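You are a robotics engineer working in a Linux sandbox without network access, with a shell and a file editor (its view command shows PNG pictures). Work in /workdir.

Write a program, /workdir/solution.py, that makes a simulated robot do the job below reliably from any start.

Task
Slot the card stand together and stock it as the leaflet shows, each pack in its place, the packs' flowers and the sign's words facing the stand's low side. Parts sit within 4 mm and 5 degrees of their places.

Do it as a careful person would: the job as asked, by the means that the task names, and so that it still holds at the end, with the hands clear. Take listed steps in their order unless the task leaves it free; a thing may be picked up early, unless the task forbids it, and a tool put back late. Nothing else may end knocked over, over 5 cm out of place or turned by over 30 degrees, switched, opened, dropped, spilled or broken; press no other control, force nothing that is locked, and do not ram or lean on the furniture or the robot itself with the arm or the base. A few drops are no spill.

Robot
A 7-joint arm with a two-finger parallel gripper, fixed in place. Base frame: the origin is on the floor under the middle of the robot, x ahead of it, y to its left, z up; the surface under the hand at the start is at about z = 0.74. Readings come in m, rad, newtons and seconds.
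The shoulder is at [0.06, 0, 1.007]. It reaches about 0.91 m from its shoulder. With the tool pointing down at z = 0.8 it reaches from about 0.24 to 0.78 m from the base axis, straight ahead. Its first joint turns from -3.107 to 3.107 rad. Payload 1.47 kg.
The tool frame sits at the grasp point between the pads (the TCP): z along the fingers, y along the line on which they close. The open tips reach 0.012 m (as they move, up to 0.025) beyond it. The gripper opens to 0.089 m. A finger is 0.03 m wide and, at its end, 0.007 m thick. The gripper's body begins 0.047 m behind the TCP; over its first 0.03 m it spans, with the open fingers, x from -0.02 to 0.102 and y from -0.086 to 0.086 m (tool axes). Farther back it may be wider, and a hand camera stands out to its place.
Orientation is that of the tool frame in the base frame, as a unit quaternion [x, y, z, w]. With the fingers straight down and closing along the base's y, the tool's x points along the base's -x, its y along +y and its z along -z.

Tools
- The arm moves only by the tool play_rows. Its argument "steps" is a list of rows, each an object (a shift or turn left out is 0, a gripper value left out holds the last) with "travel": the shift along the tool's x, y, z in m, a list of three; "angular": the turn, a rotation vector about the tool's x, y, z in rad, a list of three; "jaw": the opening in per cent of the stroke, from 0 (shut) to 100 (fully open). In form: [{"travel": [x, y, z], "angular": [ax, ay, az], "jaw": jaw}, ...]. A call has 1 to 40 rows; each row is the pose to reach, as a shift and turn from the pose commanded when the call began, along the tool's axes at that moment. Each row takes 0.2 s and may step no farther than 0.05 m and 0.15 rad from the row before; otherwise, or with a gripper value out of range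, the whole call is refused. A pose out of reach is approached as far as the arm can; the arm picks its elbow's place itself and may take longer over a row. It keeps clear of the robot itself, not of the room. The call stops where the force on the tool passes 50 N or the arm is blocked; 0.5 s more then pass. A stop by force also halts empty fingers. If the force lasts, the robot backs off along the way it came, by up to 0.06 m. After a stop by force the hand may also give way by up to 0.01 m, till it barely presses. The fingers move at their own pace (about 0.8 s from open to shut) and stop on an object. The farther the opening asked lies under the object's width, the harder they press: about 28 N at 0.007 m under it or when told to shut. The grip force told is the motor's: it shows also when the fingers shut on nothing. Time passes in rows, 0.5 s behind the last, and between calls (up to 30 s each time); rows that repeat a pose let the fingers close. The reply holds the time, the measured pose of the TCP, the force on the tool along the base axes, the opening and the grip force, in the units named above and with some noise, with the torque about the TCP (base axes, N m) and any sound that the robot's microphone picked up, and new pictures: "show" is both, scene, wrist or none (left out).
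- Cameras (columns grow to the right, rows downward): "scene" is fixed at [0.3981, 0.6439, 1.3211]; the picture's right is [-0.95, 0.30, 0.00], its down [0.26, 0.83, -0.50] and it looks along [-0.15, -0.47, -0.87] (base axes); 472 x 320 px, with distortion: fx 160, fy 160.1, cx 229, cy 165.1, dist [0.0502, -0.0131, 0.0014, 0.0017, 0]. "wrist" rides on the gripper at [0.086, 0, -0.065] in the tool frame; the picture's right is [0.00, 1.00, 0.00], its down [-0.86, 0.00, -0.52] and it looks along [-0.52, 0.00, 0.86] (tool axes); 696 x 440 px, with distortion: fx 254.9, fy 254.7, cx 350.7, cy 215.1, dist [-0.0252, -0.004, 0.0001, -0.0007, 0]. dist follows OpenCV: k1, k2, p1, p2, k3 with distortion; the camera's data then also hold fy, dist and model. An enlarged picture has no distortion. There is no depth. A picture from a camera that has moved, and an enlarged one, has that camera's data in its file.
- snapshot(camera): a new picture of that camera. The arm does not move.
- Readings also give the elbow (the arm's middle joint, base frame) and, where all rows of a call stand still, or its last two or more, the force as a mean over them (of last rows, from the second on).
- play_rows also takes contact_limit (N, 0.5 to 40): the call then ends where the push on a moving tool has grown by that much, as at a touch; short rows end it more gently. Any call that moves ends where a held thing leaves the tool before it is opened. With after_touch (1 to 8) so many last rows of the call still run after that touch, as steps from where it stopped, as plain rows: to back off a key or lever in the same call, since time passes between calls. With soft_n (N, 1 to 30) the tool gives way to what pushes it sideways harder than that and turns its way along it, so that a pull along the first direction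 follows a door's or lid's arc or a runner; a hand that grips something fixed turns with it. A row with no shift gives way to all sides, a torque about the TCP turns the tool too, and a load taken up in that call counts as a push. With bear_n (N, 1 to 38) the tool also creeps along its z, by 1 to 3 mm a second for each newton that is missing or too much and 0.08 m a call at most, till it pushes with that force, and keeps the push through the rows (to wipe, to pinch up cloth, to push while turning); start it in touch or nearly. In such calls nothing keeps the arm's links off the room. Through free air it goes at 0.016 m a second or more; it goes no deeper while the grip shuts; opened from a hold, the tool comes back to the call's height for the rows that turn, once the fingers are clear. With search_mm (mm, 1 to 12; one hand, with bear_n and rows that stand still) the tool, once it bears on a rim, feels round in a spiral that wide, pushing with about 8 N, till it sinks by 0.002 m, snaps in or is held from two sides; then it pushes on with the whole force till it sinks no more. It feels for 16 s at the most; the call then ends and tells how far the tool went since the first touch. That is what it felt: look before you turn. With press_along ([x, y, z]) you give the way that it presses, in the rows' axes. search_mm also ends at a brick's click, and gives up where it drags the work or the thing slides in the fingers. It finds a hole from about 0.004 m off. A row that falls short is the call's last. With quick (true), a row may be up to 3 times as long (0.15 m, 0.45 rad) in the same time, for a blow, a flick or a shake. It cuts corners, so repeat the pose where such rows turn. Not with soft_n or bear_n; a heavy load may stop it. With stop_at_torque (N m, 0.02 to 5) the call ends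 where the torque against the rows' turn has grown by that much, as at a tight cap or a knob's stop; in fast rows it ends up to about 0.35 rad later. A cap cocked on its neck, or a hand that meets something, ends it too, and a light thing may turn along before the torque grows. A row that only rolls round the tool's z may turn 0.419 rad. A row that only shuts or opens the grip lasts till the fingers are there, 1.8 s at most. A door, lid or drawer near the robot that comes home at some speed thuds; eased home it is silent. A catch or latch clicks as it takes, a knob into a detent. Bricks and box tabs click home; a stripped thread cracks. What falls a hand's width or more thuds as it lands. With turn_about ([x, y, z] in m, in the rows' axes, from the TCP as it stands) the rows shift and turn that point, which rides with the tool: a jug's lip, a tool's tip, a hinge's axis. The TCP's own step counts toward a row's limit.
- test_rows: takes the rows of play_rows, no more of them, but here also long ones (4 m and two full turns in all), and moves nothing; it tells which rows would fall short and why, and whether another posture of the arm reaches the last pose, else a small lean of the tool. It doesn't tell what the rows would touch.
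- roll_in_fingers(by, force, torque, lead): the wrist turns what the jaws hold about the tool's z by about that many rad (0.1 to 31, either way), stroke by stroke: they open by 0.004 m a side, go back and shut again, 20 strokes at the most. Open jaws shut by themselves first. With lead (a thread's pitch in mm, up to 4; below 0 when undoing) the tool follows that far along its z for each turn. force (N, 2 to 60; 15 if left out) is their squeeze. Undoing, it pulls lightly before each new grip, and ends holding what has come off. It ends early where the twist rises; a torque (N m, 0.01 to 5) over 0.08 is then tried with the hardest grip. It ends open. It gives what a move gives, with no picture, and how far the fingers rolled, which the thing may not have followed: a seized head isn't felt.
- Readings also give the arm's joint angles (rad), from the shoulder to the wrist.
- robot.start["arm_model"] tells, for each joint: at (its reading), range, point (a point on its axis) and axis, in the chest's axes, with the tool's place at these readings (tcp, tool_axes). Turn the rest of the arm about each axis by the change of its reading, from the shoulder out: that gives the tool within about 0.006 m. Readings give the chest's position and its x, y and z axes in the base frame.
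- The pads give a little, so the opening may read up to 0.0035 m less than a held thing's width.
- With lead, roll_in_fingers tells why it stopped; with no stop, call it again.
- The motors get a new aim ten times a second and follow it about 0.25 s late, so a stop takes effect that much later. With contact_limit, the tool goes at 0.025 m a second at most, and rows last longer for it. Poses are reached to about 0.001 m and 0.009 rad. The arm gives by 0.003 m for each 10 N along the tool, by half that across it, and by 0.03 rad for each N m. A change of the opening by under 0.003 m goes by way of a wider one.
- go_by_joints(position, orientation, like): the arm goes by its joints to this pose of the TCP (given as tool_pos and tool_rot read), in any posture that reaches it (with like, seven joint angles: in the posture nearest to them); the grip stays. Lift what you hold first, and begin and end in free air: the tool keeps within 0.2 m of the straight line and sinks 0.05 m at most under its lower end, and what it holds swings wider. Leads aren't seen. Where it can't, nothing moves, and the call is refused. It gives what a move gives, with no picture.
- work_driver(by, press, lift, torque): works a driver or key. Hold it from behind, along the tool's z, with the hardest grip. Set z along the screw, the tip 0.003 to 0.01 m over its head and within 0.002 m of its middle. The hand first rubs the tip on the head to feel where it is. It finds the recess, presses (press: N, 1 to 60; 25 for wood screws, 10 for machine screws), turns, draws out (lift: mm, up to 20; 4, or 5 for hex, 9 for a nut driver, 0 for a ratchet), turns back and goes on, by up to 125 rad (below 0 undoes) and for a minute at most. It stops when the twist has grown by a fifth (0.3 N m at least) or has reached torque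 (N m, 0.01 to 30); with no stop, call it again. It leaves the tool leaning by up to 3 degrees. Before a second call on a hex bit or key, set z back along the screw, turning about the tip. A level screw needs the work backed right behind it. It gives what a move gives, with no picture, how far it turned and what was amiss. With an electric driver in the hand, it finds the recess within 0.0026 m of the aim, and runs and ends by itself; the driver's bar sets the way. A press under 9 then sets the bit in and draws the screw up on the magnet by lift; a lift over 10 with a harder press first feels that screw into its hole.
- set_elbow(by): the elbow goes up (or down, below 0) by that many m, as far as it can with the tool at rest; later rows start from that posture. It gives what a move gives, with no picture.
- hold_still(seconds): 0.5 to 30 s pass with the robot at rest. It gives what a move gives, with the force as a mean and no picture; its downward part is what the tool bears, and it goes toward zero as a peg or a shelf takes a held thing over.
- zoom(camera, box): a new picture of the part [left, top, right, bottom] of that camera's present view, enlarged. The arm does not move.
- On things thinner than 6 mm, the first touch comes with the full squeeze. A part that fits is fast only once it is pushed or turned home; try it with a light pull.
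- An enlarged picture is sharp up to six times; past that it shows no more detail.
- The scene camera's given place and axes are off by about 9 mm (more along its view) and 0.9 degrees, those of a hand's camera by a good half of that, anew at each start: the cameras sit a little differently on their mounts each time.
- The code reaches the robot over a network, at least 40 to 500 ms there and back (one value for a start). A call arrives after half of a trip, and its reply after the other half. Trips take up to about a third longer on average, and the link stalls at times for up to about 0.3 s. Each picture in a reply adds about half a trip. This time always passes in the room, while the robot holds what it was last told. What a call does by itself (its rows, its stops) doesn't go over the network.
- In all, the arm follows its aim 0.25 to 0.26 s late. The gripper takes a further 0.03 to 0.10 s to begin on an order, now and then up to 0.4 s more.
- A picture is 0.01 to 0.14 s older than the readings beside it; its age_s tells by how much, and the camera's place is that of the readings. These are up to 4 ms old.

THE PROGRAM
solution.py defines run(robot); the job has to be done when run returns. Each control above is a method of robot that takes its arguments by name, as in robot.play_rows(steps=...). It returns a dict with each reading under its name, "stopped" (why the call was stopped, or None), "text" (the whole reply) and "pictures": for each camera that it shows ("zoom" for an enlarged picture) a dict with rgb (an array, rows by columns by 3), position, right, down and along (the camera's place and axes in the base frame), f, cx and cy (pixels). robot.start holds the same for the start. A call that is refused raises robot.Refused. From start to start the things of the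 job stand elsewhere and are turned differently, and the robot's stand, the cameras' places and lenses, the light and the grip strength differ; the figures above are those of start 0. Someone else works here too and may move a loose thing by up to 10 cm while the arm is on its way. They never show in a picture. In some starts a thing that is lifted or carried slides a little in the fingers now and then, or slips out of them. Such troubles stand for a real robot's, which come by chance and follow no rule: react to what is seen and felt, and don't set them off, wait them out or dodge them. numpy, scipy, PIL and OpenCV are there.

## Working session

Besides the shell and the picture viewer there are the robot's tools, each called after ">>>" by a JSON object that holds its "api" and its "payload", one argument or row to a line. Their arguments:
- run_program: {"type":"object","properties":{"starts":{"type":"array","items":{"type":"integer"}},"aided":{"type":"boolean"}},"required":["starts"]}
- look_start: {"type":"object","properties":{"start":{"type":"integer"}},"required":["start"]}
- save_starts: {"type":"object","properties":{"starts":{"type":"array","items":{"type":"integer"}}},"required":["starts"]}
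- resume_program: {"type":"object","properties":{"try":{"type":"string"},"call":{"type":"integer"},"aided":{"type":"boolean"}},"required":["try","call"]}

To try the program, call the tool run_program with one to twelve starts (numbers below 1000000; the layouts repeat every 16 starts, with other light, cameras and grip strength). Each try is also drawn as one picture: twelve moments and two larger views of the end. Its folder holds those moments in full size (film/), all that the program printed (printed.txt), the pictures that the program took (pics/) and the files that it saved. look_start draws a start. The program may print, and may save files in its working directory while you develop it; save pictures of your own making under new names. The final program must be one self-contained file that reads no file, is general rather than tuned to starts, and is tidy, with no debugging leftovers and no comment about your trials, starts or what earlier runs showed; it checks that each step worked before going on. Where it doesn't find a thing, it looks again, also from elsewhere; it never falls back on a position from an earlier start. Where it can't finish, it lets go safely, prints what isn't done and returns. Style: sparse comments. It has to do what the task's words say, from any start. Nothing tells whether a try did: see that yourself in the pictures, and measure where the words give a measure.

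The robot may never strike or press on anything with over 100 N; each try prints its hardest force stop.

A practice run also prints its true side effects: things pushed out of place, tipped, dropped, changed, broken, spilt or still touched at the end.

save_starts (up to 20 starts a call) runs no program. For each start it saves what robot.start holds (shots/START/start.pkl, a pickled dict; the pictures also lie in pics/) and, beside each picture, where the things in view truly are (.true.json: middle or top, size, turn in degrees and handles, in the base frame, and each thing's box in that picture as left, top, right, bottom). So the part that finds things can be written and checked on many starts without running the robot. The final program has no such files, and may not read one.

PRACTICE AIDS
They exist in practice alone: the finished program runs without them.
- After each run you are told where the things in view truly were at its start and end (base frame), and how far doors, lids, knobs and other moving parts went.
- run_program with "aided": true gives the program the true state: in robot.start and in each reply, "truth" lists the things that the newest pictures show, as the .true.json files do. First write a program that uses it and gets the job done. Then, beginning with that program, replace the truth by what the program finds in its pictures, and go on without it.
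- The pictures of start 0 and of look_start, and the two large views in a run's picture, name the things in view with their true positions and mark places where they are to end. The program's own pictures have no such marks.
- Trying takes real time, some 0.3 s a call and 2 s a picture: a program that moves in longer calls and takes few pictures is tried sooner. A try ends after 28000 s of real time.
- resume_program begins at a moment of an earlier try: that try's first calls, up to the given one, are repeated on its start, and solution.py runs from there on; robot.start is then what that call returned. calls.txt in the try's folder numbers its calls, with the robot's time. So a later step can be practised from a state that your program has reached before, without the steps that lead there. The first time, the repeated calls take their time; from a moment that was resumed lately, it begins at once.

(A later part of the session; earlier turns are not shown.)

```bash
cd /workdir && cat src/e_scene.py
```

```text
# ---------------------------------------------------------------- what stands where

TABLE = 740.0
# How high a part stands in its rack, and up to where the rack hides it.
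RACKED = {PACK: (1, 16), TALL_PANEL: (1, 19), SIDE: (1, 19), SHELF: (6, 7), LOW_PANEL: (1, 19),
          SIGN: (1, 14), DIVIDER: (2, 12)}
FAR_SHIFTS = np.array([(x, y, 0, 0, 0, turn) for x in range(-120, 121, 6) for y in range(-120, 121, 6)
                       for turn in np.arange(-10, 11) * 0.04])
MAT_POINTS = np.array([(x, y, MAT_TOP) for x in range(-150, 141, 10) for y in range(-400, 401, 10)])
SURE, LIKELY = 0.75, 0.62


def gap_between(body, other):
    if norm(body.middle - other.middle) > body.shape.radius + other.shape.radius:
        return np.inf
    return other.distance(body.points).min()


def carry(bodies, move):
    for body in bodies:
        body.pose = move @ body.pose


def face_points(x, ys, zs):
    return np.array([(x, y, z) for y in ys for z in zs], float)


class Scene:
    def __init__(self, foot):
        self.foot, self.loose, self.placed, self.racks = foot, [], [], []
        self.board, self.back_edge = Body(BOARD, foot.pose), None

    @property
    def stand(self):
        return [self.foot] + self.placed

    @property
    def things(self):
        return self.stand + self.loose

    @property
    def bodies(self):
        return self.things + self.racks

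    @property
    def level(self):
        return self.foot.pose[2, 3]

    @property
    def top(self):
        return max([self.level + SIDE.size[2]] + [b.corners[:, 2].max() for b in self.things])

    # ---- room

    def off_mat(self, points):
        return (abs(apply(inverse(self.board.pose), points) - BOARD.middle) - BOARD.size / 2)[:, :2].max(1)

    def ground(self, points, stray=None):
        """The height of the mat, the table, the sloping leaflet behind them, or unknown things far off.

        A stray part shows that the table is free as far out as it lies.
        """
        beyond, behind = self.off_mat(points), apply(inverse(self.back_edge), points)[:, 0]
        rise = np.maximum(1.45 * behind, 0.8 * (beyond - 80))
        if stray:
            rise -= (self.ground(stray.corners) - stray.corners[:, 2]).max(initial=0)
        return self.level + np.where(beyond < 0, MAT_TOP, TABLE_TOP + rise.clip(0, 260)) - 1

    def clearance(self, points, ignored=None, enough=12.0):
        least = min(enough, (points[:, 2] - self.ground(points, ignored)).min())
        points = points[points[:, 2] < self.top + enough]
        for body in self.bodies:
            if body is not ignored and least > 0:
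                low, high = body.corners.min(0) - least, body.corners.max(0) + least
                near = points
                for axis in (2, 1, 0):
                    near = near[(near[:, axis] > low[axis]) & (near[:, axis] < high[axis])]
                least = body.distance(near).min(initial=least)
        return least

    def lift_needed(self, points, berth):
        """How far the points must rise to pass over all that is within the berth of them."""
        floor = self.ground(points).clip(self.level + 15) if self.racks else self.top
        lift = (floor - points[:, 2]).max()
        for body in self.bodies:
            centre, sizes, angle = cv2.minAreaRect(body.corners[:, :2].astype(np.float32))
            q = apply(inverse(pose((*centre, 0), np.radians(angle) * Z)), points)
            near = (abs(q[:, :2]) < np.array(sizes) / 2 + berth).all(1)
            if near.any():
                lift = max(lift, body.corners[:, 2].max() - points[near, 2].min())
        return lift

    def share_seen(self, body, eye):
        return in_sight(body.points, eye, self.bodies).mean()

    # ---- the kit as it is laid out

    def find_board(self, views):
        self.racks = [Body(shape, self.board.pose) for shape in RACKS]
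        if not any(self.follow([self.board] + self.racks, views, far=far) for far in (False, True)):
            raise Setback('the work board was not found')
        self.back_edge = self.board.pose @ pose((BOARD.high[0] + 4) * X)

    def rack_top(self, shape):
        return self.level + RACKED[shape][1]

    def refit(self, body, views):
        return fit(body, views, self.bodies, (2, 2, 2, 0.02, 0.02, 0.03), self.rack_top(body.shape))

    def locate_near(self, shape, T, views):
        body, turn = Body(shape, T), 3 / norm(shape.size[:2] / 2)
        others = [b for b in self.things if norm(b.middle - body.middle) > 1]
        search(body, views, others, (2, 2, 2, 0.01, 0.01, turn), self.rack_top(shape), count=300)
        fit(body, views, others, (2, 2, 2, 0.02, 0.02, 0.03), self.rack_top(shape))
        return body

    def find_racked(self, shape, count, field, views):
        found = []
        for T in field.candidates(shape, pose(RACKED[shape][0] * Z), 13, 80):
            if len(found) < count + 10 and all(gap_between(Body(shape, T), b) > 1 for b in self.things):
                found.append(self.locate_near(shape, T, views))
        for _ in range(count):
            best = max(found, key=lambda b: b.support, default=None)
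            if best is None or best.support < 0.68:
                return
            self.loose.append(best)
            found = [b for b in found if gap_between(b, best) > 1]
            for body in found:
                if norm(body.middle - best.middle) < 120:
                    self.refit(body, views)

    # ---- colours and print

    def share_printed(self, body, views, probes, normal, plain, plain_normal):
        """The share of the probes whose colour is not that of the plain card, if they are seen."""
        differs = []
        for view in views:
            ground = colours_on(body, plain, plain_normal, view, self.bodies)
            if len(ground) > 2:
                card, colours = np.median(ground, 0), colours_on(body, probes, normal, view, self.bodies)
                differs += list((abs(tint_of(colours) - tint_of(card)) > 0.45 * abs(tint_of(card))) if normal[0] < 0
                                else colours.sum(1) < 0.8 * card.sum())
        return np.mean(differs) if len(differs) > 10 else None

    def print_agrees(self, body, views):
        """From 0 to over 1: how well the print lies where the model has it, the picture on -x."""
        if body.shape is SIGN:
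            front = self.share_printed(body, views, face_points(-2, range(-58, 59, 4), (20, 37)), -X,
                                       face_points(0, range(-50, 51, 10), [46]), Z)
            return 0.45 if front is None else front
        margin = ((-32, 32), range(70, 101, 5))
        front = self.share_printed(body, views, face_points(-9, range(-20, 21, 4), (85, 90)), -X,
                                   face_points(-9, *margin), -X)
        back = self.share_printed(body, views, face_points(9, (-25, -23, -21, 21, 23, 25), range(56, 61)), X,
                                  face_points(9, *margin), X)
        return (0.45 if front is None else front) + min(back or 0, 0.25)

    def orient(self, body, views, flips):
        """Turns the model over so that it faces as the thing does."""
        first, ranked = replace(body), []
        for flip in flips:
            body.pose = first.flipped(flip).pose
            merit = fit(body, views, self.bodies, (1, 1, 1, 0.01, 0.01, 0.01), pivot=body.shape.middle)
            if body.shape in (PACK, SIGN):
                merit += 0.3 * self.print_agrees(body, views)
            ranked.append((merit + 0.004 * (body.pose[2, 2] + (not ranked)), body.pose, body.support))
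        note('orient', body.shape.name, [round(r[0], 3) for r in ranked])  #dbg
        _, body.pose, body.support = max(ranked, key=lambda entry: entry[0])

    def hue_of(self, pack, views):
        rim = np.arange(70, 101, 5)
        patches = [(face_points(0, range(-25, 26, 5), [105]), Z)]
        for side in (1, -1):
            patches += [(face_points(9 * side, (-32, 32), rim), side * X),
                        (face_points(0, [37 * side], rim), side * Y)]
        return np.angle(sum(tint_of(colours_on(pack, *patch, view, self.bodies)).sum()
                            for patch in patches for view in views))

    def name_packs(self, views):
        packs = [b for b in self.loose if b.shape is PACK and not b.colour]
        names = [name for name in HUES if name not in [b.colour for b in self.things]]
        hues = [self.hue_of(pack, views) for pack in packs]
        note('hues', np.degrees(hues))  #dbg
        misses = wrap(np.subtract.outer(hues, np.radians([HUES[name] for name in names]))) ** 2
        for i, j in zip(*linear_sum_assignment(misses)):
            packs[i].colour = names[j]

    # ---- things that have moved

    def follow(self, bodies, views, held=(), far=False):
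        """Moves bodies that belong together to where the views show them; tells whether they do."""
        lead, before = bodies[0], bodies[0].pose
        others = [b for b in self.bodies if b is not lead] + list(held)
        spread = np.array((2, 2, 0.3, 0.001, 0.001, 2.5 / lead.shape.radius))

        def adjust(method, riders, *arguments, **options):
            group = replace(lead, riders=tuple(riders))
            method(group, views, *arguments, self.level + 3, **options)
            carry(bodies, pose(group.pose[:3, 3], yaw_of(group.pose) * Z) @ inverse(lead.pose))
            return group.support

        racks = [body for body in bodies if body in self.racks]
        if far:
            adjust(search, bodies[1:], bodies[1:], (4, 4, 0.1, 0, 0, 0.02), count=2000, seeds=FAR_SHIFTS)
        expected = lead.pose
        adjust(search, racks, others, spread, count=300)
        support = adjust(fit, racks, others, spread, prior=expected)
        note(' ', lead.shape.name, round(support, 2), show(inverse(before) @ lead.pose))  #dbg
        seen = support > (SURE if far else LIKELY)
        if not seen:
            carry(bodies, before @ inverse(lead.pose))
        return seen

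    def relocate(self, views, held=()):
        """Finds the stand after a large shift, and the board if that went with it."""
        before, on_board = self.foot.pose, [self.board] + self.racks + self.loose
        if not self.follow(self.stand, views, held, far=True):
            return False
        move = self.foot.pose @ inverse(before)
        carry(on_board, move)
        if not self.follow(on_board, views, held):
            carry(on_board, inverse(move))
        return True

    def measure(self, body, views, reach):
        """Fits the model where it is, unless the thing is clearly seen somewhere near."""
        others, middle = [b for b in self.bodies if b is not body], body.shape.middle
        arms = np.sqrt((body.shape.size ** 2).sum() - body.shape.size ** 2) / 2
        spread = reach * np.r_[1, 1, 1, 1 / arms]
        tilted, pushed = replace(body), replace(body)
        search(tilted, views, others, spread, pivot=middle)
        search(pushed, views, others, spread * np.repeat((2.5, 0.1), 3), pivot=middle)
        best = max((tilted, pushed), key=lambda guess: fit(guess, views, others, spread, pivot=middle))
        fit(body, views, others, (0.7, 0.7, 0.4, 0.01, 0.01, 0.01), pivot=middle)
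        if best.support > body.support + 0.15 / len(views):
            body.pose, body.support = best.pose, best.support

    def settle(self, body):
        """Sets a model squarely on the mat if that is how the thing rests."""
        up = np.round(body.pose[2, :3])
        square = pose(body.middle) @ turning(body.pose[:3, :3] @ unit(up), Z) @ pose(-body.middle) @ body.pose
        sink = apply(square, body.shape.corners)[:, 2].min() - self.level - MAT_TOP
        if norm(up) == 1 and abs(sink) < 2 and norm(apply(square, body.shape.corners) - body.corners).max() < 1.5:
            body.pose = shifted(square, -0.5 * sink * Z)

    def could_rest(self, body, slack):
        """Whether the body touches something and cuts through nothing."""
        gaps = [gap_between(body, other) for other in self.bodies + [self.board] if other is not body]
        return abs(min(body.corners[:, 2].min() - self.level - TABLE_TOP, *gaps)) < slack

    def unexplained(self, views, known, colour):
        """The views without the edges of the known bodies and, if the colour differs from it, the mat."""
        rest = []
        for view in views:
            mat = colours_on(self.board, MAT_POINTS, Z, view, self.bodies)
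            rest.append(view.without(known, tint_of(np.median(mat, 0)) if len(mat) > 20 and colour != 'blue' else None))
        return rest

    def find_strays(self, shape, colour, views):
        """Likely poses of a part that may lie anyhow, first on the board and then beside it."""
        known = [replace(body) for body in self.things]
        for body in known:
            fit(body, views, known + self.racks, (1, 1, 0.5, 0.02, 0.02, 0.01), pivot=body.shape.middle)
        views = self.unexplained(views, known + self.racks + [self.board], colour)
        for top, within in ((230, lambda points: self.off_mat(points) < 15),
                            (30, lambda points: abs(self.off_mat(points) - 100) < 100)):
            lines = lines_in_space(views, self.level + np.arange(TABLE_TOP, top, 3), 2 * shape.radius, within)
            guesses = [guess for line in lines[:80]
                       for guess in poses_along(shape, line, views, self.level + TABLE_TOP - 3, 12)]
            guesses = distinct((Body(shape, T) for _, T in sorted(guesses, key=lambda guess: -guess[0])), 4)
            found = list(islice((body for body in guesses if self.could_rest(body, 7)), 30))
            for body in found:
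                self.measure(body, views, 2)
            found = [body for body in found if body.support > 0.5 and self.could_rest(body, 3)]
            found = list(distinct(sorted(found, key=lambda body: -body.support), 5))
            [note('  stray', round(b.support, 2), apply(inverse(self.foot.pose), b.middle), b.pose[2, :3]) for b in found[:4]]  #dbg
            yield found
```

```bash
cd /workdir && cat src/f_grasp.py
```

```text
# ---------------------------------------------------------------- where to hold and where to set down

STEEPEST = np.radians(62)
TIPPED = [np.array([i * 0.77, 0, j * 0.64]) for i in (1, -1) for j in (1, -1)]
RESTS = {SIDE: [Z, -X], SHELF: [Z, -Z, *TIPPED], DIVIDER: [Z, X, -X, Y, -Y], PACK: [Z, Y, -Y, -X, X],
         TALL_PANEL: [Z, Y, -Y, -Z], LOW_PANEL: [Z, Y, -Y, X, -X], SIGN: [Z, Y, -Y, X, -X]}


@dataclass(eq=False)
class Hold:
    """The tool's pose in a part's axes, the width between the pads, and how wide they come and go."""
    tool: np.ndarray
    width: float
    opening: float
    grip: Grip = None


def way_out(tool):
    """The steepest way along which the open fingers leave a thing."""
    return unit(Z - tool[:3, 1] * tool[2, 1])


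@lru_cache(maxsize=None)
def pinches(shape):
    """Places where the pads can close on a part, from its faces or its edges: (point, axis, width)."""
    found, ring = [], np.insert(shape.loops[0], 2, np.mean(shape.span), axis=1) @ shape.basis
    depths = np.arange(0.5, FULL_GAP - 8, 0.25)
    for a, b in zip(ring, np.roll(ring, -1, 0)):
        inward = np.cross(Z, unit(b - a) @ shape.basis.T) @ shape.basis
        count = int(norm(b - a) / 14 + 0.6)
        for point in a + np.outer(np.arange(count) + 0.5, b - a) / max(count, 1):
            across = depths[shape.distance(point + np.outer(depths, inward)) > 0].min(initial=np.inf)
            found.append((point + min(6, across / 2) * inward, shape.basis[2], np.ptp(shape.span)))
            if across < FULL_GAP and inward.sum() > 0:
                found.append((point + across / 2 * inward, inward, across))
    return found


class Planner:
    def __init__(self, scene, kinematics):
        self.scene, self.kinematics, self.bad_spots = scene, kinematics, []

    def reaches(self, *poses, easily=False):
        """Whether the arm can take these poses with the forearm clear of everything."""
        k = self.kinematics
        postures = (k.solve(T) if easily else k.posture(T) for T in poses)
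        return all(joints is not None and self.scene.lift_needed(k.forearm(joints), 10) < 0 for joints in postures)

    def has_room(self, body, T, hold, margin):
        """Whether the hand can come to the body at this pose, shut, open and leave."""
        tool = T @ hold.tool
        opened = apply(tool, hand_points(hold.opening))
        sweep = [apply(tool, hand_points(hold.width))] + [opened + d * way_out(tool) for d in (0, 12, 28, 50)]
        return all(self.scene.clearance(points, body, margin) >= margin for points in sweep)

    def fitting_hold(self, step, body):
        """The pose of the body's model and a hold with which it can go straight to its seat, or None."""
        scene, shape, usual = self.scene, step.shape, GRIPS[step.shape]
        width, seat = shape.size @ usual.axis, step.pose_at(scene.foot, step.drop)
        poses = sorted((b.pose for b in body.twins if b.pose[2, 2] > 0.6), key=lambda T: apart(T, seat)[1])
        for (easily, margin, slack), T, grip, lean, rise in product(
                ((True, 1.4, 14), (False, 1.2, 8), (False, 0.5, 4)),
                poses, (usual, usual.mirrored()), usual.leans, (0, 2, 3.5, 5)):
            hold = Hold(shifted(grip.tool(lean, width), rise * Z), width, width + slack, grip)
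            grasp, seated = T @ hold.tool, seat @ hold.tool
            if (angle_between(grasp[:3, 2], -Z) < STEEPEST
                    and scene.clearance(apply(seated, hand_points(width + grip.slack)), step.part) > grip.slack / 6
                    and self.has_room(step.part, T, hold, margin)
                    and self.reaches(grasp, shifted(grasp, (shape.size[2] + 15) * Z), seated, easily=easily)):
                return T, hold
        return None

    def lowered(self, body, point, axis, width, direction, side):
        """The deepest hold at this pinch that has room, with its pad area, or None."""
        tool = body.pose @ frame(point, np.cross(side * axis, direction), side * axis, direction)
        up, pad = way_out(tool), (PAD + tip_reach(width) * Z) @ tool[:3, :3].T
        leading = pad[pad @ up < (pad @ up).min() + 2].mean(0)
        tool = shifted(tool, -leading + ((leading - pad) @ up).max() * up)
        hand = apply(tool, hand_points(width))
        lowest = hand[:, 2].min() - self.scene.ground(hand, body)[hand[:, 2].argmin()] - 1.3
        for sink, slack in product(np.unique(np.minimum((14, 8, 4, 1), lowest / up[2]))[::-1], (12, 6)):
            hold = Hold(inverse(body.pose) @ shifted(tool, -sink * up), width, min(width + slack, FULL_GAP))
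            pads = [apply(hold.tool, PAD + (0, y * (width / 2 - 0.6), tip_reach(width))) for y in (1, -1)]
            area = (np.maximum(*map(body.shape.distance, pads)) < 0).sum()
            if (area >= 14 and body.shape.distance(apply(hold.tool, hand_points(hold.opening))).min() > 2
                    and self.has_room(body, body.pose, hold, 1.2)):
                return hold, area
        return None

    def holds_for(self, body, up):
        """Holds on a stray part with which it can be set down with that axis up, the best first."""
        options, now_up = [], body.pose[2, :3]
        for point, axis, width in pinches(body.shape):
            first = unit(np.cross(axis, np.roll(axis, 1)))
            for angle, side in product(np.radians(np.arange(0, 360, 15)), (1, -1)):
                direction = first * np.cos(angle) + np.cross(axis, first) * np.sin(angle)
                leans = angle_between(direction, -now_up), angle_between(direction, -up)
                if max(leans) < STEEPEST:
                    cost = norm(point - body.shape.centroid) / 60 + np.square(leans).sum()
                    options.append((cost, point, axis, width, direction, side))
        options.sort(key=lambda option: option[0])
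        holds = ((cost, self.lowered(body, *pinch)) for cost, *pinch in options[:500])
        holds = ((cost - 0.5 * np.log(min(found[1], 300)), found[0]) for cost, found in holds
                 if found and self.reaches(body.pose @ found[0].tool))
        ranked = [(cost - 0.5 * self.reaches(body.pose @ hold.tool, easily=True), hold)
                  for cost, hold in islice(holds, 30)]
        return [hold for _, hold in sorted(ranked, key=lambda entry: entry[0])]

    def spots(self, body, up):
        """Poses that rest the body on free mat with that axis up, roomy and near ones first."""
        scene, shape, cell = self.scene, body.shape, 2
        size = BOARD.size[:2]
        corner = scene.board.pose @ pose((*BOARD.low[:2], 0))
        free = np.zeros((size[::-1] / cell).astype(int), np.uint8)
        free[8:-8, 12:-1] = 1
        for other in scene.bodies:
            if other is not body:
                outline = apply(inverse(corner), other.corners)[:, :2] / cell
                cv2.fillConvexPoly(free, cv2.convexHull(outline.astype(np.int32)), 0)
        room = cv2.distanceTransform(free, cv2.DIST_L2, 5) * cell
        places, ranked = np.argwhere(room[::7, ::7] > 12)[:, ::-1] * 7 * cell, []
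        for yaw in np.arange(8) * np.pi / 4:
            rest = pose(turn=yaw * Z) @ turning(unit(up), Z) @ pose(-shape.middle)
            height = scene.level + MAT_TOP - corner[2, 3] - apply(rest, shape.corners)[:, 2].min()
            cells = ((places[:, None] + apply(rest, shape.points[::4])[:, :2]) / cell).astype(int)
            cells = cells.clip(0, np.array(room.shape[::-1]) - 1)
            turn = apart(corner @ rest, body.pose)[1]
            for place, least in zip(places, room[cells[..., 1], cells[..., 0]].min(1)):
                if least > 10:
                    T = corner @ shifted(rest, (*place, height))
                    way = norm(apply(T, shape.middle)[:2] - body.middle[:2])
                    ranked.append((0.06 * way + 4 * turn - min(least, 36), T))
        return [T for _, T in sorted(ranked, key=lambda entry: entry[0])]

    def slots(self, body, up):
        """Poses that stand a thin part in a free slot of the panels' rack with that axis up."""
        if np.ptp(body.shape.span) > 4 or up[0]:
            return []
        rest = turning(up, Z) @ pose(-body.shape.middle)
        rest = shifted(rest, (RACKED[LOW_PANEL][0] - apply(rest, body.shape.corners)[:, 2].min()) * Z)
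        stood = [Body(body.shape, self.scene.board.pose @ pose((x, y, 0)) @ flip @ rest)
                 for x, y, flip in product(COMB_SLOTS, [np.mean(COMBS)] if up[2] else COMBS, FLIPS[:2])]
        others = [other for other in self.scene.things if other is not body]
        return sorted((b.pose for b in stood if all(gap_between(b, other) > 5 for other in others)),
                      key=lambda T: np.dot(apart(T, body.pose), (1, 100)))

    def spot_for(self, step, hold, up):
        body, tried = step.part, list(self.bad_spots)
        if angle_between(hold.tool[:3, 2], -unit(up)) > STEEPEST:
            return None
        for T in self.slots(body, up) + self.spots(body, up):
            if len(tried) < 60 and all(np.dot(apart(T, other), (1, 100)) > 35 for other in tried):
                tried.append(T)
                if (self.has_room(body, shifted(T, 3 * Z), hold, 3 if body.shape is not SHELF else 0.5)
                        and self.reaches(T @ hold.tool, shifted(T, 80 * Z) @ hold.tool, easily=True)
                        and (up[2] < 1 or self.fitting_hold(step, replace(body, pose=T)))):
                    return T
        return None

    def turning_hold(self, step):
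        """A hold with which a stray part can be set down so that it is handier, or None."""
        for up in RESTS[step.shape]:
            for hold in self.holds_for(step.part, unit(up))[step.misses:][:6]:
                if self.spot_for(step, hold, up) is not None:
                    return hold
        return None
```

```bash
cd /workdir && head -c 29000 src/g_job.py
```

```text
# ---------------------------------------------------------------- the job

WIDE_BERTH = 110
MOST_MOVES, MOST_REPAIRS = 14, 10


class Job:
    def __init__(self, robot):
        self.arm = Arm(robot)
        self.kinematics = self.arm.kinematics
        self.steps = leaflet()
        self.scene = self.planner = None
        self.held = self.hold = self.watch = None

    # ---- moving about

    def move(self, *waypoints, **how):
        arm = self.arm
        arrived = arm.move(*waypoints, **how)
        if self.held:
            self.held.pose = arm.pose @ inverse(self.hold.tool)
            if arm.gap < max(self.hold.width / 2, self.hold.width - 4) or 'left the tool' in str(arm.reply['stopped']):
                self.held = None
                raise Setback('it slipped out of the fingers')
        return arrived

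    def bulk(self, tool, gap, sag):
        """Points of the hand, of a low forearm, and of what is held as if it had slid down a little."""
        points = [apply(tool, hand_points(round(max(self.arm.gap, gap or 0)))[::9])]
        joints = self.kinematics.posture(tool) if tool[2, 2] > -0.87 else None
        if joints is not None:
            points.append(self.kinematics.forearm(joints))
        if self.held:
            points.append(apply(tool @ inverse(self.hold.tool), self.held.shape.points[::3]) - sag * Z)
        return np.vstack(points)

    def raised(self, tool, margin):
        return shifted(tool, max(0, self.scene.top + margin - self.bulk(tool, FULL_GAP, 0)[:, 2].min()) * Z)

    def route(self, goal, gap, berth, margin):
        path = self.arm.arc_to(goal, self.hold.tool[2, :3] if self.held and self.hold.grip else -Z)
        lifts = np.pad([max(0, margin + self.scene.lift_needed(self.bulk(T, gap, margin), berth)) for T in path], 1)
        heights = np.max([lifts[:-2], lifts[1:-1], lifts[2:]], axis=0) + [T[2, 3] for T in path]
        heights = np.minimum(np.maximum.accumulate(heights), np.maximum.accumulate(heights[::-1])[::-1])
        return [shifted(T, (height - T[2, 3]) * Z) for T, height in zip(path, heights)]

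    def approach(self, goal, gap):
        """Goes to the goal, or as near above it as is clear of everything; tells whether it could."""
        for berth, margin in ((WIDE_BERTH, 20), (25, 20), (15, 12), (10, 6))[bool(self.held):]:
            path = self.route(goal, gap, berth, margin)
            if self.kinematics.reaches(*path[::2], path[-1]):
                break
        return self.move(*path, gap=gap, rest=3) or (self.swing_over(goal) and self.move(path[-1], gap=gap, rest=3))

    def travel(self, goal, gap=None):
        if not self.approach(goal, gap):
            raise Setback('the arm did not get there')
        self.arm.raise_elbow()

    def swing_over(self, goal):
        """Goes high above the goal by the joints, which also sets the elbow right."""
        above = self.raised(self.arm.aim, 70)
        self.move(above, rest=0)
        return self.arm.pose[2, 3] > above[2, 3] - 15 and self.arm.take_posture(self.raised(goal, 70))

    # ---- looking

    def look_at(self, target, camera_side, lean, distance, points=None):
        """A list with the view from there, empty if that is out of reach."""
        arm, goal = self.arm, viewpoint(target, camera_side, lean, distance)
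        if self.kinematics.solve(goal) is None:
            return []
        if not self.held and (arm.is_contorted() or apart(arm.aim, goal)[1] > 0.7):
            self.swing_over(goal)
        return [arm.picture(points)] if self.approach(goal, None if self.held else FULL_GAP) else []

    def glances(self, body, points, distance, turn=0.0):
        """Views of the body from one side after another, the most telling first."""
        eyes = [body.middle + distance * (0.62 * heading(yaw_of(self.scene.foot.pose) + turn + k * np.pi / 4) + Z)
                for k in range(8)]
        rays = unit(np.array(eyes) - body.middle)
        sides = unit(np.cross(rays, Z))
        merits = ([self.scene.share_seen(body, eye) for eye in eyes]
                  + 0.3 * abs(rays @ body.pose[:3, :3] @ body.shape.basis[2]))
        for _ in eyes:
            facing = sides @ heading(self.kinematics.bearing(body.middle) + 0.9 * self.kinematics.swing(self.arm.aim))
            k = np.argmax(merits + 0.08 * abs(facing))
            merits[k] = -np.inf
            for view in self.look_at(eyes[k] - distance * Z, np.copysign(1, facing[k]) * sides[k], 10, distance, points):
                merits -= 0.4 * (sides @ sides[k]).clip(0)
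                yield view

    def survey(self, swing=0.0):
        board, views = self.scene.board, []
        depth, length, _ = BOARD.size
        box = block_points(((-depth / 2 - 20, depth / 2 + 20), (-170, 170), (0, 110)), 9999)
        stations = np.linspace(70 - length / 2, length / 2 - 70, int(length / 160))
        for lean, row in ((34, stations), (4, stations[::-1])):
            for y in row:
                patch, side = board.pose @ pose(y * Y), heading(yaw_of(board.pose) + swing)
                looks = (self.look_at(patch[:3, 3], side, lean + ease * (19 - lean), 370, apply(patch, box))
                         for ease in (0, 0.5, 1))
                views += next(filter(None, looks), [])
        return views

    # ---- finding the kit

    def find_foot(self):
        arm, k = self.arm, self.kinematics
        first = k.bearing(arm.pose[:3, 3])
        for distance, turn in product((520, 430, 610), (0, -0.6, 0.6, -1.2, 1.2, -1.8, 1.8)):
            side = heading(first + turn)
            target = k.shoulder * (1, 1, 0) + distance * side + (TABLE + 8) * Z
            if not arm.take_posture(viewpoint(target, side, 22, 430)):
                continue
            arm.set_gap(FULL_GAP)
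            views = [arm.picture()]
            field = EdgeField(views, pose(target, (first + turn) * Z), (280, 420))
            feet = [Body(FOOT, T) for T in field.candidates(FOOT, np.eye(4), 1, 4)]
            feet += [foot.flipped(HALF_TURN) for foot in feet]
            for foot in feet:
                search(foot, views, [], (6, 6, 12, 0.01, 0.01, 0.05))
                fit(foot, views, [], (9, 9, 15, 0.02, 0.02, 0.1), reaches=(4, 3, 2, 2))
            feet = [f for f in feet if f.support > 0.8 and views[0].sees(f.corners, []).mean() > 0.5]
            if feet:
                return max(feet, key=lambda f: f.support)
        raise Setback('the foot was not found')

    def foot_in(self, view):
        foot = Body(FOOT, self.scene.foot.pose)
        search(foot, [view], [], (10, 10, 10, 0.01, 0.01, 0.02), count=1500)
        fit(foot, [view], [], (20, 20, 20, 0.04, 0.04, 0.1), reaches=(3, 2, 1, 1, 0.7, 0.5))
        return foot

    def study_foot(self):
        """Looks at the foot from all round, which tells its pose and the lens's errors."""
        foot, views = self.scene.foot, []
        bearing = self.kinematics.bearing(foot.middle)
        overview = self.look_at(foot.middle, heading(bearing), 16, 465)
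        for swing, lean, distance in ((1.5, 0, 250), (1.4, 42, 320), (-1.5, 38, 310), (-2.5, 12, 260)):
            views += self.look_at(foot.middle, heading(bearing + swing), lean, distance,
                                  apply(foot.pose, FOOT.corners * 1.3))
        fits = {view: self.foot_in(view) for view in overview + views}
        views = [view for view, body in fits.items() if body.support > SURE]
        note('foot views', [round(b.support, 2) for b in fits.values()])  #dbg
        if len(views) < 4 or not overview:
            raise Setback('the foot was not seen well enough')
        reconcile(self.arm.lens, foot, views, [fits[view].pose for view in views])
        self.scene.orient(foot, views, FLIPS[:2])
        if min(fit(replace(foot), [view], [], (1, 1, 1, 0.003, 0.003, 0.01)) for view in views) < SURE:
            raise Setback('the views of the foot disagree')
        self.scene.board.pose = foot.pose
        self.scene.find_board(views)
        return views

    def missing(self, shape):
        return sum(s.shape is shape for s in self.steps) - sum(b.shape is shape for b in self.scene.loose)

    def find_kit(self):
        lens = self.arm.lens
        self.scene = scene = Scene(self.find_foot())
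        self.planner, foot = Planner(scene, self.kinematics), scene.foot
        views = self.study_foot()
        for swing in (0, 0.9):
            views += self.survey(swing)
            views += self.look_at(foot.middle, scene.board.pose[:3, 0], 10, 300, apply(foot.pose, FOOT.corners * 1.5))
            again = self.foot_in(views[-1])
            if again.support < SURE or apart(again.pose, foot.pose)[0] > 2:
                raise Setback('the kit was moved meanwhile')
            calibrate(lens, [foot], views, [scene.level + 3], (3, 2, 2, 1.5, 1, 1, 0.7))
            field = EdgeField(views, scene.board.pose, BOARD.size[:2] / 2 + 60)
            for shape in RACKED:
                scene.find_racked(shape, self.missing(shape), field, views)
            if not any(map(self.missing, RACKED)):
                break
        for body in scene.loose:
            scene.refit(body, views)
        floors = [scene.level + 3] + [scene.rack_top(body.shape) for body in scene.loose]
        calibrate(lens, scene.things, views, floors, (1, 0.7, 0.5))
        foot.pose = pose(foot.pose[:3, 3], yaw_of(foot.pose) * Z)
        scene.follow([scene.board] + scene.racks, views)
        for body in scene.loose:
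            if body.shape in (PACK, SIGN):
                scene.orient(body, views, FLIPS[:2])
        scene.name_packs(views)
        note('lens', lens.error * [1, 1, 1, 1e3, 1e3, 1e3, 1e3], show(foot.pose), show(inverse(foot.pose) @ scene.board.pose))  #dbg
        [note(' ', b.shape.name, b.colour, round(b.support, 2), show(inverse(foot.pose) @ b.pose)) for b in scene.loose]  #dbg

    # ---- finding one part

    def inspect(self, step):
        """Measures the step's part afresh; forgets it and says so if it is not there."""
        scene, body, expected, views = self.scene, step.part, step.part.pose, []
        near_stand = norm((body.middle - scene.foot.middle)[:2]) < 110
        points = np.vstack([body.corners - 12, body.corners + 12] + [scene.foot.corners] * int(near_stand))
        others = [other for other in scene.bodies + [scene.board] if other is not body]
        for view in islice(self.glances(body, points, 205, 0.3 * step.misses), 4):
            views.append(view)
            if near_stand:
                scene.follow(scene.stand, views)
            body.pose = expected
            scene.measure(body, scene.unexplained(views, others, step.colour), 3)
            note('  seen', round(body.support, 2), show(inverse(step.seat_on(scene.foot)) @ body.pose))  #dbg
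            if body.support > 0.8 and step.is_seated(scene.foot):
                break
            if len(views) >= 3 - (body.pose[2, 2] > 0.999) and not 0.45 < body.support < 0.85:
                break
        if body.support < (0.55 if step.is_seated(scene.foot) else LIKELY):
            scene.loose.remove(body)
            body.pose = expected
            return False
        if body.shape in (PACK, SIGN) or not step.is_seated(scene.foot):
            scene.orient(body, views, FLIPS)
        scene.settle(body)
        scene.name_packs(views)
        return True

    def views_around(self, place, turn):
        marker = Body(PACK, pose((*place[:2], self.scene.level - 20)))
        box = apply(marker.pose, block_points(((-150, 150), (-150, 150), (20, 120)), 9999))
        return list(self.glances(marker, box, 330, turn))

    def rounds_of_views(self, step):
        places = step.part and step.part.middle, step.last_rest, self.scene.foot.middle
        for place, turn in zip(places, (0, 1.2, -1.2)):
            if place is not None:
                yield self.views_around(place, turn + 0.3 * step.misses)
            yield self.survey(turn + 0.1 * step.misses)

    def search_for(self, step):
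        scene, lost = self.scene, step.part
        for views in filter(None, self.rounds_of_views(step)):
            scene.follow([scene.board] + scene.racks, views)
            scene.follow(scene.stand, views)
            for strays in scene.find_strays(step.shape, step.colour, views):
                for step.part in strays[:2]:
                    scene.loose.append(step.part)
                    if self.inspect(step) and step.part.colour == step.colour:
                        return
        step.part = lost
        step.misses += 6
        raise Setback('it was not found')

    # ---- handling one part

    def look_again(self, body, hold):
        arm, scene = self.arm, self.scene
        above = shifted(body.pose @ hold.tool, (body.shape.size[2] - hold.grip.tip[2] + 55) * Z)
        options = [T for T in (above @ pose(-50 * Y), above @ pose(50 * Y)) if self.planner.reaches(T, easily=True)]
        self.travel(max(options, key=lambda T: scene.share_seen(body, (T @ CAMERA)[:3, 3]), default=above),
                    hold.opening)
        before = body.pose
        fit(body, [arm.picture(body.corners, 15)], scene.bodies, (1, 1, 0.2, 0.003, 0.003, 0.02))
        note('  look', round(body.support, 2), show(inverse(before) @ body.pose))  #dbg
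        if body.support < LIKELY:
            body.pose = before
            raise Setback('it is not where it was')

    def close_up(self):
        return self.arm.picture(apply(self.held.pose, np.array([self.hold.grip.watched])), 0)

    def pick(self, body, hold):
        arm, scene, grasp = self.arm, self.scene, body.pose @ hold.tool
        clear = shifted(grasp, 45 * way_out(grasp))
        self.travel(clear, hold.opening)
        body.support = 0.0
        for goal in (clear, grasp):
            arrived = self.move(goal, pace=4.9, limit=5, rest=1) or apart(arm.pose, goal)[0] < 2.5
            if not arrived:
                break
        if arrived:
            arm.set_gap(0)
        note('  gap', round(arm.gap, 1), hold.width, arm.reply['force'], show(inverse(grasp) @ arm.pose))  #dbg
        if not (arrived and -3.6 < arm.gap - hold.width < 1.5):
            arm.set_gap(hold.opening)
            self.move(shifted(arm.aim, 45 * way_out(grasp)), pace=5, rest=0)
            raise Setback('the fingers did not close on it as planned')
        slid = inverse(grasp) @ arm.pose
        hold.tool = hold.tool @ pose(slid[:3, 3] * (1, 0, 1), turn_of(slid) * Y)
        self.held, self.hold = body, hold
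        scene.loose.remove(body)
        if hold.grip:
            view = self.close_up()
            seen = Body(body.shape, view.tool @ inverse(hold.tool))
            fit(seen, [view], scene.bodies, (1, 1, 1, 0.003, 0.003, 0.01), pivot=np.array(hold.grip.watched))
            self.watch = Watch(seen, view, scene.bodies, hold.grip.axis)
        if not self.move(shifted(arm.aim, 22 * way_out(grasp)), pace=5, rest=0):
            raise Setback('it did not come free')

    def align(self, step, views):
        """Measures the stand and how the part sits in the fingers."""
        scene, body, hold, axis = self.scene, self.held, self.hold, self.hold.grip.axis
        seated = apply(step.seat_on(scene.foot), step.shape.corners)
        views.append(self.arm.picture(np.vstack([body.corners, seated, scene.foot.corners])))
        body.pose = views[-1].tool @ inverse(hold.tool)
        fit(body, views[-1:], scene.bodies, np.r_[0.3 + 0.2 * axis, 0.01 - 0.005 * axis],
            pivot=np.array(hold.grip.tip, float))
        note('  held', round(body.support, 2), show(hold.tool @ inverse(views[-1].tool) @ body.pose))  #dbg
        hold.tool = inverse(body.pose) @ views[-1].tool
        if not scene.follow(scene.stand, views, [body]):
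            raise Setback('the stand is not where it was')

    def lower(self, tool_at, bottom, mouth, limit, pace=2.0):
        """Lowers the part, circling at the mouth and wherever it sticks; tells how far down it got."""
        def height():
            return (self.arm.pose - tool_at(0))[2, 3]

        radius = 0.9
        while True:
            top, path = height(), []
            z = top + 1
            while z > bottom:
                share = (mouth + 1.5 - z) / 4
                circling = 0 < share < 1
                z = max(bottom, z - (0.3 if circling else pace))
                path.append(shifted(tool_at(z), radius * share * heading(4.3 * z)) if circling else tool_at(z))
            if self.move(*path, pace=5, limit=limit, rest=1) or not max(bottom, 0) + 1.2 < height() < top - 1.2:
                note('  down', round(height(), 1), bottom, self.arm.reply['force'], str(self.arm.reply['stopped'])[:4])  #dbg
                return height()
            note('  stuck', round(height(), 1))  #dbg
            mouth, radius = height(), 1.6

    def insert(self, step):
        foot, views, misses = self.scene.foot, [], 0
        halts = [h for h in (step.way[0][2], step.halt, step.drop or -3) if h]

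        def tool_at(height):
            return step.pose_at(foot, height) @ self.hold.tool

        self.travel(tool_at(halts[0]))
        while halts:
            trusted = misses == 1 or (step.misses % 3 == 2 and not misses)  # the close-up may mislead
            if not trusted and self.watch.has_slid(self.close_up(), self.scene.bodies):
                raise Setback('it has slid in the fingers')
            self.align(step, views)
            limit, pace = (5, 4) if halts[0] == step.way[0][2] else (8, 2)
            short = self.lower(tool_at, halts[0], step.mouth, limit, pace) - max(halts[0], 0)
            if short < (6 if misses == 2 and len(halts) == 1 else 2.2):
                halts.pop(0)
                continue
            misses += 1
            if misses == 3:
                raise Setback('it does not go in')
            views.clear()
            self.move(shifted(self.arm.aim, 5 * Z), pace=2)
        self.release(step.seat_on(foot), self.hold.grip.slack)

    def release(self, at, *slacks):
        body, hold = self.held, self.hold
        body.pose, body.support, self.held = at, 0.0, None
        self.scene.loose.append(body)
        for slack in slacks:
            self.arm.set_gap(hold.width + slack)
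        self.move(shifted(self.arm.aim, 36 * way_out(self.arm.aim)), pace=6, rest=0)

    def measure_in_hand(self):
        """Only a part that is wide between the pads shows the camera enough of itself."""
        body, hold = self.held, self.hold
        if hold.width > 8:
            view, axis = self.arm.picture(body.corners, 30), abs(hold.tool[:3, 1])
            seen, pads = Body(body.shape, view.tool @ inverse(hold.tool)), apply(hold.tool, 18 * Z)
            spread = np.r_[7 - 6.6 * axis, 0.005 + 0.12 * axis]
            search(seen, [view], self.scene.bodies, spread, pivot=pads, count=3000)
            fit(seen, [view], self.scene.bodies, spread, pivot=pads)
            note('  in hand', round(seen.support, 2), show(hold.tool @ inverse(view.tool) @ seen.pose))  #dbg
            if seen.support > SURE:
                hold.tool = inverse(seen.pose) @ view.tool

    def set_down(self, step):
        spots = (self.planner.spot_for(step, self.hold, up) for up in RESTS[step.shape])
        spot = next((T for T in spots if T is not None), None)
        if spot is None:
            raise Setback('there is no room to set it down')
        note('  spot', show(inverse(self.scene.foot.pose) @ spot))  #dbg
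        self.planner.bad_spots.append(spot)
        self.travel(spot @ self.hold.tool)
        self.measure_in_hand()

        def tool_at(height):
            return shifted(spot, height * Z) @ self.hold.tool

        self.move(tool_at((self.arm.aim - tool_at(0))[2, 3]), rest=0)
        if apply(spot, step.shape.corners)[:, 2].min() > self.scene.level:
            self.lower(tool_at, -3, np.inf, 6)
        else:
            self.move(tool_at(-3), pace=2.5, limit=6 if self.hold.width < 8 else 3, rest=1)
        note('  set', show(inverse(spot) @ self.held.pose), self.arm.reply['force'])  #dbg
        if apart(spot, self.held.pose)[0] > 40:
            raise Setback('something is in the way')
        self.release(self.planner.bad_spots.pop(), 3.2, self.hold.opening - self.hold.width)

    # ---- the steps

    def advance(self, step):
        """Takes the step's part one move nearer to its seat, or tells that it is there."""
        scene = self.scene
        if step.part is None:
            step.part = min((b for b in scene.loose if (b.shape, b.colour) == (step.shape, step.colour)),
                            key=lambda b: norm(b.middle - self.kinematics.shoulder), default=None)
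        known = step.part in scene.loose and step.part.support > SURE
        if not known and not (step.part in scene.loose and self.inspect(step)):
            self.search_for(step)
        body, step.last_rest = step.part, step.part.middle
        if step.is_seated(scene.foot):
            body.pose = step.seat_on(scene.foot)
            scene.loose.remove(body)
            scene.placed.append(body)
            return True
        fitting = self.planner.fitting_hold(step, body)
        body.pose, hold = fitting or (body.pose, self.planner.turning_hold(step))
        if hold is None:
            body.support = 0.0
            raise Setback('the hand cannot get hold of it')
        note('  hold', bool(fitting), hold.width, hold.opening, show(hold.tool), 'lean', round(np.degrees(angle_between((body.pose @ hold.tool)[:3, 2], -Z))))  #dbg
        if fitting and known:
            self.look_again(body, hold)
        self.pick(body, hold)
        (self.insert if fitting else self.set_down)(step)
        return False

    def find_stand(self, turn):
        scene, held, views = self.scene, [self.held] if self.held else [], []
        if scene.follow(scene.stand, [self.arm.picture(scene.foot.corners, 15)], held):
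            return
        self.move(self.raised(self.arm.aim, 40))
        for y in (0, -200, 200):
            views += self.look_at(apply(scene.board.pose, y * Y), heading(yaw_of(scene.board.pose) + turn), 16, 450)
            if not y and scene.follow(scene.stand, views, held):
                return
        if not scene.relocate(views, held):
            raise Setback('the stand was not found')

    def recover(self, step):
        lift = self.scene.lift_needed(self.bulk(self.arm.aim, None, 20), 25)
        self.move(shifted(self.arm.aim, max(lift, 0) * Z), pace=6)
        self.find_stand(0.5 * np.sin(step.misses - 1))
        if self.held:
            self.set_down(step)

    def complete(self, step):
        upset = False
        note(step.name, self.arm.reply['clock'], 'call', self.arm.robot.calls)  #dbg
        for moves in range(MOST_MOVES):
            if moves + step.misses > MOST_MOVES:
                break
            try:
                if upset:
                    self.recover(step)
                upset = False
                if self.advance(step):
                    return
            except Setback as setback:
                print(f'{step.name}: {setback}')
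                step.misses, upset = step.misses + 1, True
        raise Setback(f'the {step.name} could not be put in its place')

    def set_up(self):
        for _ in range(3):
            try:
                return self.find_kit()
            except Setback as setback:
                print(f'finding the kit: {setback}')
        raise Setback('the kit was not found')

    def review(self):
        """Looks at the whole stand; parts that are out of their seats count as loose again."""
        scene = self.scene
        whole = Body(PACK, scene.foot.pose @ pose(40 * Z))
        views = list(islice(self.glances(whole, np.vstack([b.corners for b in scene.stand]), 250), 4))
        if not scene.follow(scene.stand, views):
            scene.relocate(views)
        for step in self.steps:
            body = step.part
            if body in scene.placed and sum(view.sees(body.points, scene.bodies).mean() for view in views) > 0.4:
                scene.measure(body, views, 1.5)
                note('review', body.shape.name, round(body.support, 2), show(inverse(step.seat_on(scene.foot)) @ body.pose), scene.print_agrees(body, views) if body.shape in (PACK, SIGN) else '')  #dbg
                if body.support < 0.5 or not step.is_seated(scene.foot):
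                    body.support = 0.0
                    scene.placed.remove(body)
                    scene.loose.append(body)
                else:
                    body.pose = step.seat_on(scene.foot)

    def open_steps(self):
        return [step for step in self.steps if not self.scene or step.part not in self.scene.placed]

    def work(self):
        self.set_up()
        for _ in range(len(self.steps) + MOST_REPAIRS):
            step = self.open_steps()[0]
            self.complete(step)
            if step.misses or not self.open_steps():
                self.review()
            if not self.open_steps():
                return

    def leave(self):
        """Lowers what is still held until it rests, lets go and takes the hand clear."""
        if self.held:
            self.arm.move(shifted(self.arm.aim, -300 * Z), pace=4, limit=4)
            self.release(self.held.pose, 8)
        if self.scene:
            self.arm.move(self.raised(self.arm.aim, 80))


def run(robot):
    job = Job(robot)
    try:
        job.work()
    except (Setback, robot.Refused) as trouble:
        print(f'Stopped: {trouble}.')
    job.leave()
    undone = ', '.join(step.name for step in job.open_steps())
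    print(f'Not done: {undone}.' if undone else 'The stand is built and stocked.')
```

```bash
cd /workdir && tail -c +29001 src/g_job.py; cat dev/tail_debug.py; cat dev/build.sh
```

```text
# ---- development harness
import builtins, pickle, time, traceback, base64, zlib
np.set_printoptions(precision=2, suppress=True, linewidth=200, legacy='1.25')
_log, _jobs, _states, RESUME, UNTIL, DROPS, _arm, _skipped = [], [], [], None, None, None, [], []
_SH = {s.name: s for s in (FOOT, SIDE, SHELF, TALL_PANEL, LOW_PANEL, DIVIDER, PACK, SIGN)}
def show(T): return '%s %s' % (T[:3, 3], np.degrees(turn_of(T)))
def note(*a): builtins.print(*a, file=_log[0], flush=True)
def print(*a): note('!!', *a, 'call', _jobs[0].arm.robot.calls, 'pic', len(_states)); DROPS and 'slipped' in str(a) or builtins.print(*a)
def _pack(b):
    s = b.shape
    return (s.name, b.pose.copy(), b.colour, b.support)
def _unpack(b): return Body(_SH[b[0]], b[1].copy(), b[2], b[3])
def _state(j):
    s, a = j.scene, j.arm
    d = dict(call=a.robot.calls, gap=a.gap, lens=a.lens.error.copy(), truth=a.robot.truth, biases=list(a.biases[-12:]), step=(j.open_steps() + [j.steps[-1]])[0].name,
             held=j.held and _pack(j.held), in_hand=j.held and inverse(j.hold.tool), kin=dict(a.kinematics.__dict__), cam={k: a.camera[k] for k in ('f', 'cx', 'cy')})
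    if s:
        d.update(foot=_pack(s.foot), board=s.board.pose, back=s.back_edge, **{k: [_pack(b) for b in getattr(s, k)] for k in ('loose', 'placed')},
                 parts=[t.part and (s.things.index(t.part) if t.part in s.things else _pack(t.part)) for t in j.steps])
    return d
def _scene(d):
    s = Scene(_unpack(d['foot'])); s.board.pose = d['board']; s.back_edge = d['back']; s.racks = [Body(r, d['board']) for r in RACKS]
    for k in ('loose', 'placed'): setattr(s, k, [_unpack(b) for b in d[k]])
    return s
def _steps(d, s):
    steps = leaflet()
    for t, p in zip(steps, d['parts']): t.part = p and (s.things[p] if isinstance(p, int) else _unpack(p))
    return steps
_run, _init, _picture, _complete, _set_up = run, Job.__init__, Arm.picture, Job.complete, Job.set_up
def _job_init(self, robot):
    _jobs.append(self)
    if not RESUME: return _init(self, robot)
    d = pickle.loads(zlib.decompress(base64.b64decode(RESUME)))
    a = self.arm = Arm.__new__(Arm); a.robot, a.reply, a.lens, a.biases = robot, robot.start, Lens(), d['biases']
    a.lens.correct(d['lens']); a.camera = dict(d['cam'], rgb=np.zeros((440, 696, 3)))
    a.kinematics = self.kinematics = Kinematics.__new__(Kinematics); a.kinematics.__dict__ = d['kin']
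    a.reply = robot.hold_still(seconds=0.5); a.aim = a.pose
    self.scene = _scene(d); self.planner = Planner(self.scene, a.kinematics); self.steps = _steps(d, self.scene)
    self.held = self.hold = self.watch = None
    Job.set_up = lambda self: None
def _new_picture(self, *a, **k):
    v = _picture(self, *a, **k); j = _jobs[0]
    _states.append(dict(_state(j), who=[f.name for f in traceback.extract_stack()[-5:-1]]))
    if j.held and self.robot.truth and _states[-1]['who'][-1] in ('close_up', 'measure_in_hand'):
        T = v.tool @ inverse(j.hold.tool); m = apply(T, j.held.shape.middle)
        t = min(self.robot.truth, key=lambda t: norm(np.array(t['centre']) * 1000 - m))
        off = (np.array(t['centre']) * 1000 - m + np.mean(self.biases, 0)[:3]) @ T[:3, :3]
        if 2 < norm(off) < 30: note('    TRUE SLIP', t['name'], off, t.get('tilt'))
    return v
def _new_complete(self, step):
    if step.name == UNTIL: raise Setback('until')
    try: _complete(self, step)
    except Setback as e:
        if not DROPS or step.shape in (SIDE, SHELF) or self.held: raise
        print('SKIPPED', step.name); _skipped.append(step.name)
    pickle.dump(_states, open('states.pkl', 'wb'))
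_insert, _open = Job.insert, Job.open_steps
def _new_insert(self, step):
    r = self.arm.robot.random
    if DROPS and not step.misses and r.random() < DROPS.get(step.shape.name, 0): _arm[:] = [r.random(), self.hold.width]
    try: _insert(self, step)
    finally: _arm.clear()
Job.insert, Job.open_steps = _new_insert, lambda self: [s for s in _open(self) if s.name not in _skipped]
Job.__init__, Arm.picture, Job.complete = _job_init, _new_picture, _new_complete
class _Spy:
    def __init__(s, r): s.r, s.calls, s.truth, s.start, s.Refused, s.f = r, 0, None, r.start, r.Refused, open('replies.txt', 'w'); s.random = np.random.default_rng(int(r.start['pictures']['wrist']['rgb'].sum()) if 'wrist' in r.start.get('pictures', ()) else 0)
    def __getattr__(s, n):
        def call(**k):
            if _arm and n == 'play_rows' and len(k['steps']) > 5:
                i = int(_arm[0] * (len(k['steps']) - 3)); rows = k['steps'][:i + 2]
                for row in rows[i:]: row['jaw'] = (_arm[1] + 5) / 0.889
                note('INJECT', i, len(k['steps'])); _arm.clear(); call(steps=rows)
                return dict(call(steps=[{'jaw': 0}]), stopped='left the tool')
            s.calls += 1
            try: r = getattr(s.r, n)(**k)
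            except s.Refused as e:
                builtins.print(s.calls, n, 'REFUSED', e, file=s.f, flush=True); note('REFUSED', n, e); raise
            s.truth = r.get('truth')
            builtins.print(s.calls, n, [f.name for f in traceback.extract_stack()[-5:-1] if f.name != 'move'], len(k.get('steps', ())), {q: r.get(q) for q in ('clock', 'tool_pos', 'force', 'finger_gap', 'grip_force', 'joint angles', 'stopped')},
                           [l for l in r['text'].split('\n') if 'sound' in l.lower() or 'hear' in l.lower() or 'short' in l.lower()], file=s.f, flush=True)
            return r
        return call
def run(robot):
    _log.append(open('log.txt', 'w')); t = time.time()
    try: _run(_Spy(robot))
    except Exception:
        note(traceback.format_exc()); builtins.print(traceback.format_exc()[-400:])
    builtins.print('real', round(time.time() - t), 'cpu', round(time.process_time()))
    pickle.dump(_states, open('states.pkl', 'wb'))
#!/bin/bash
cd /workdir
if [ "$1" = final ]; then cat src/[a-z]_*.py | grep -v '#dbg$' > solution.py
else cat src/[a-z]_*.py dev/tail_debug.py > solution.py; [ -n "$1" ] && echo "$1" >> solution.py; fi
python3 -c "exec(open('/workdir/solution.py').read())"
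```

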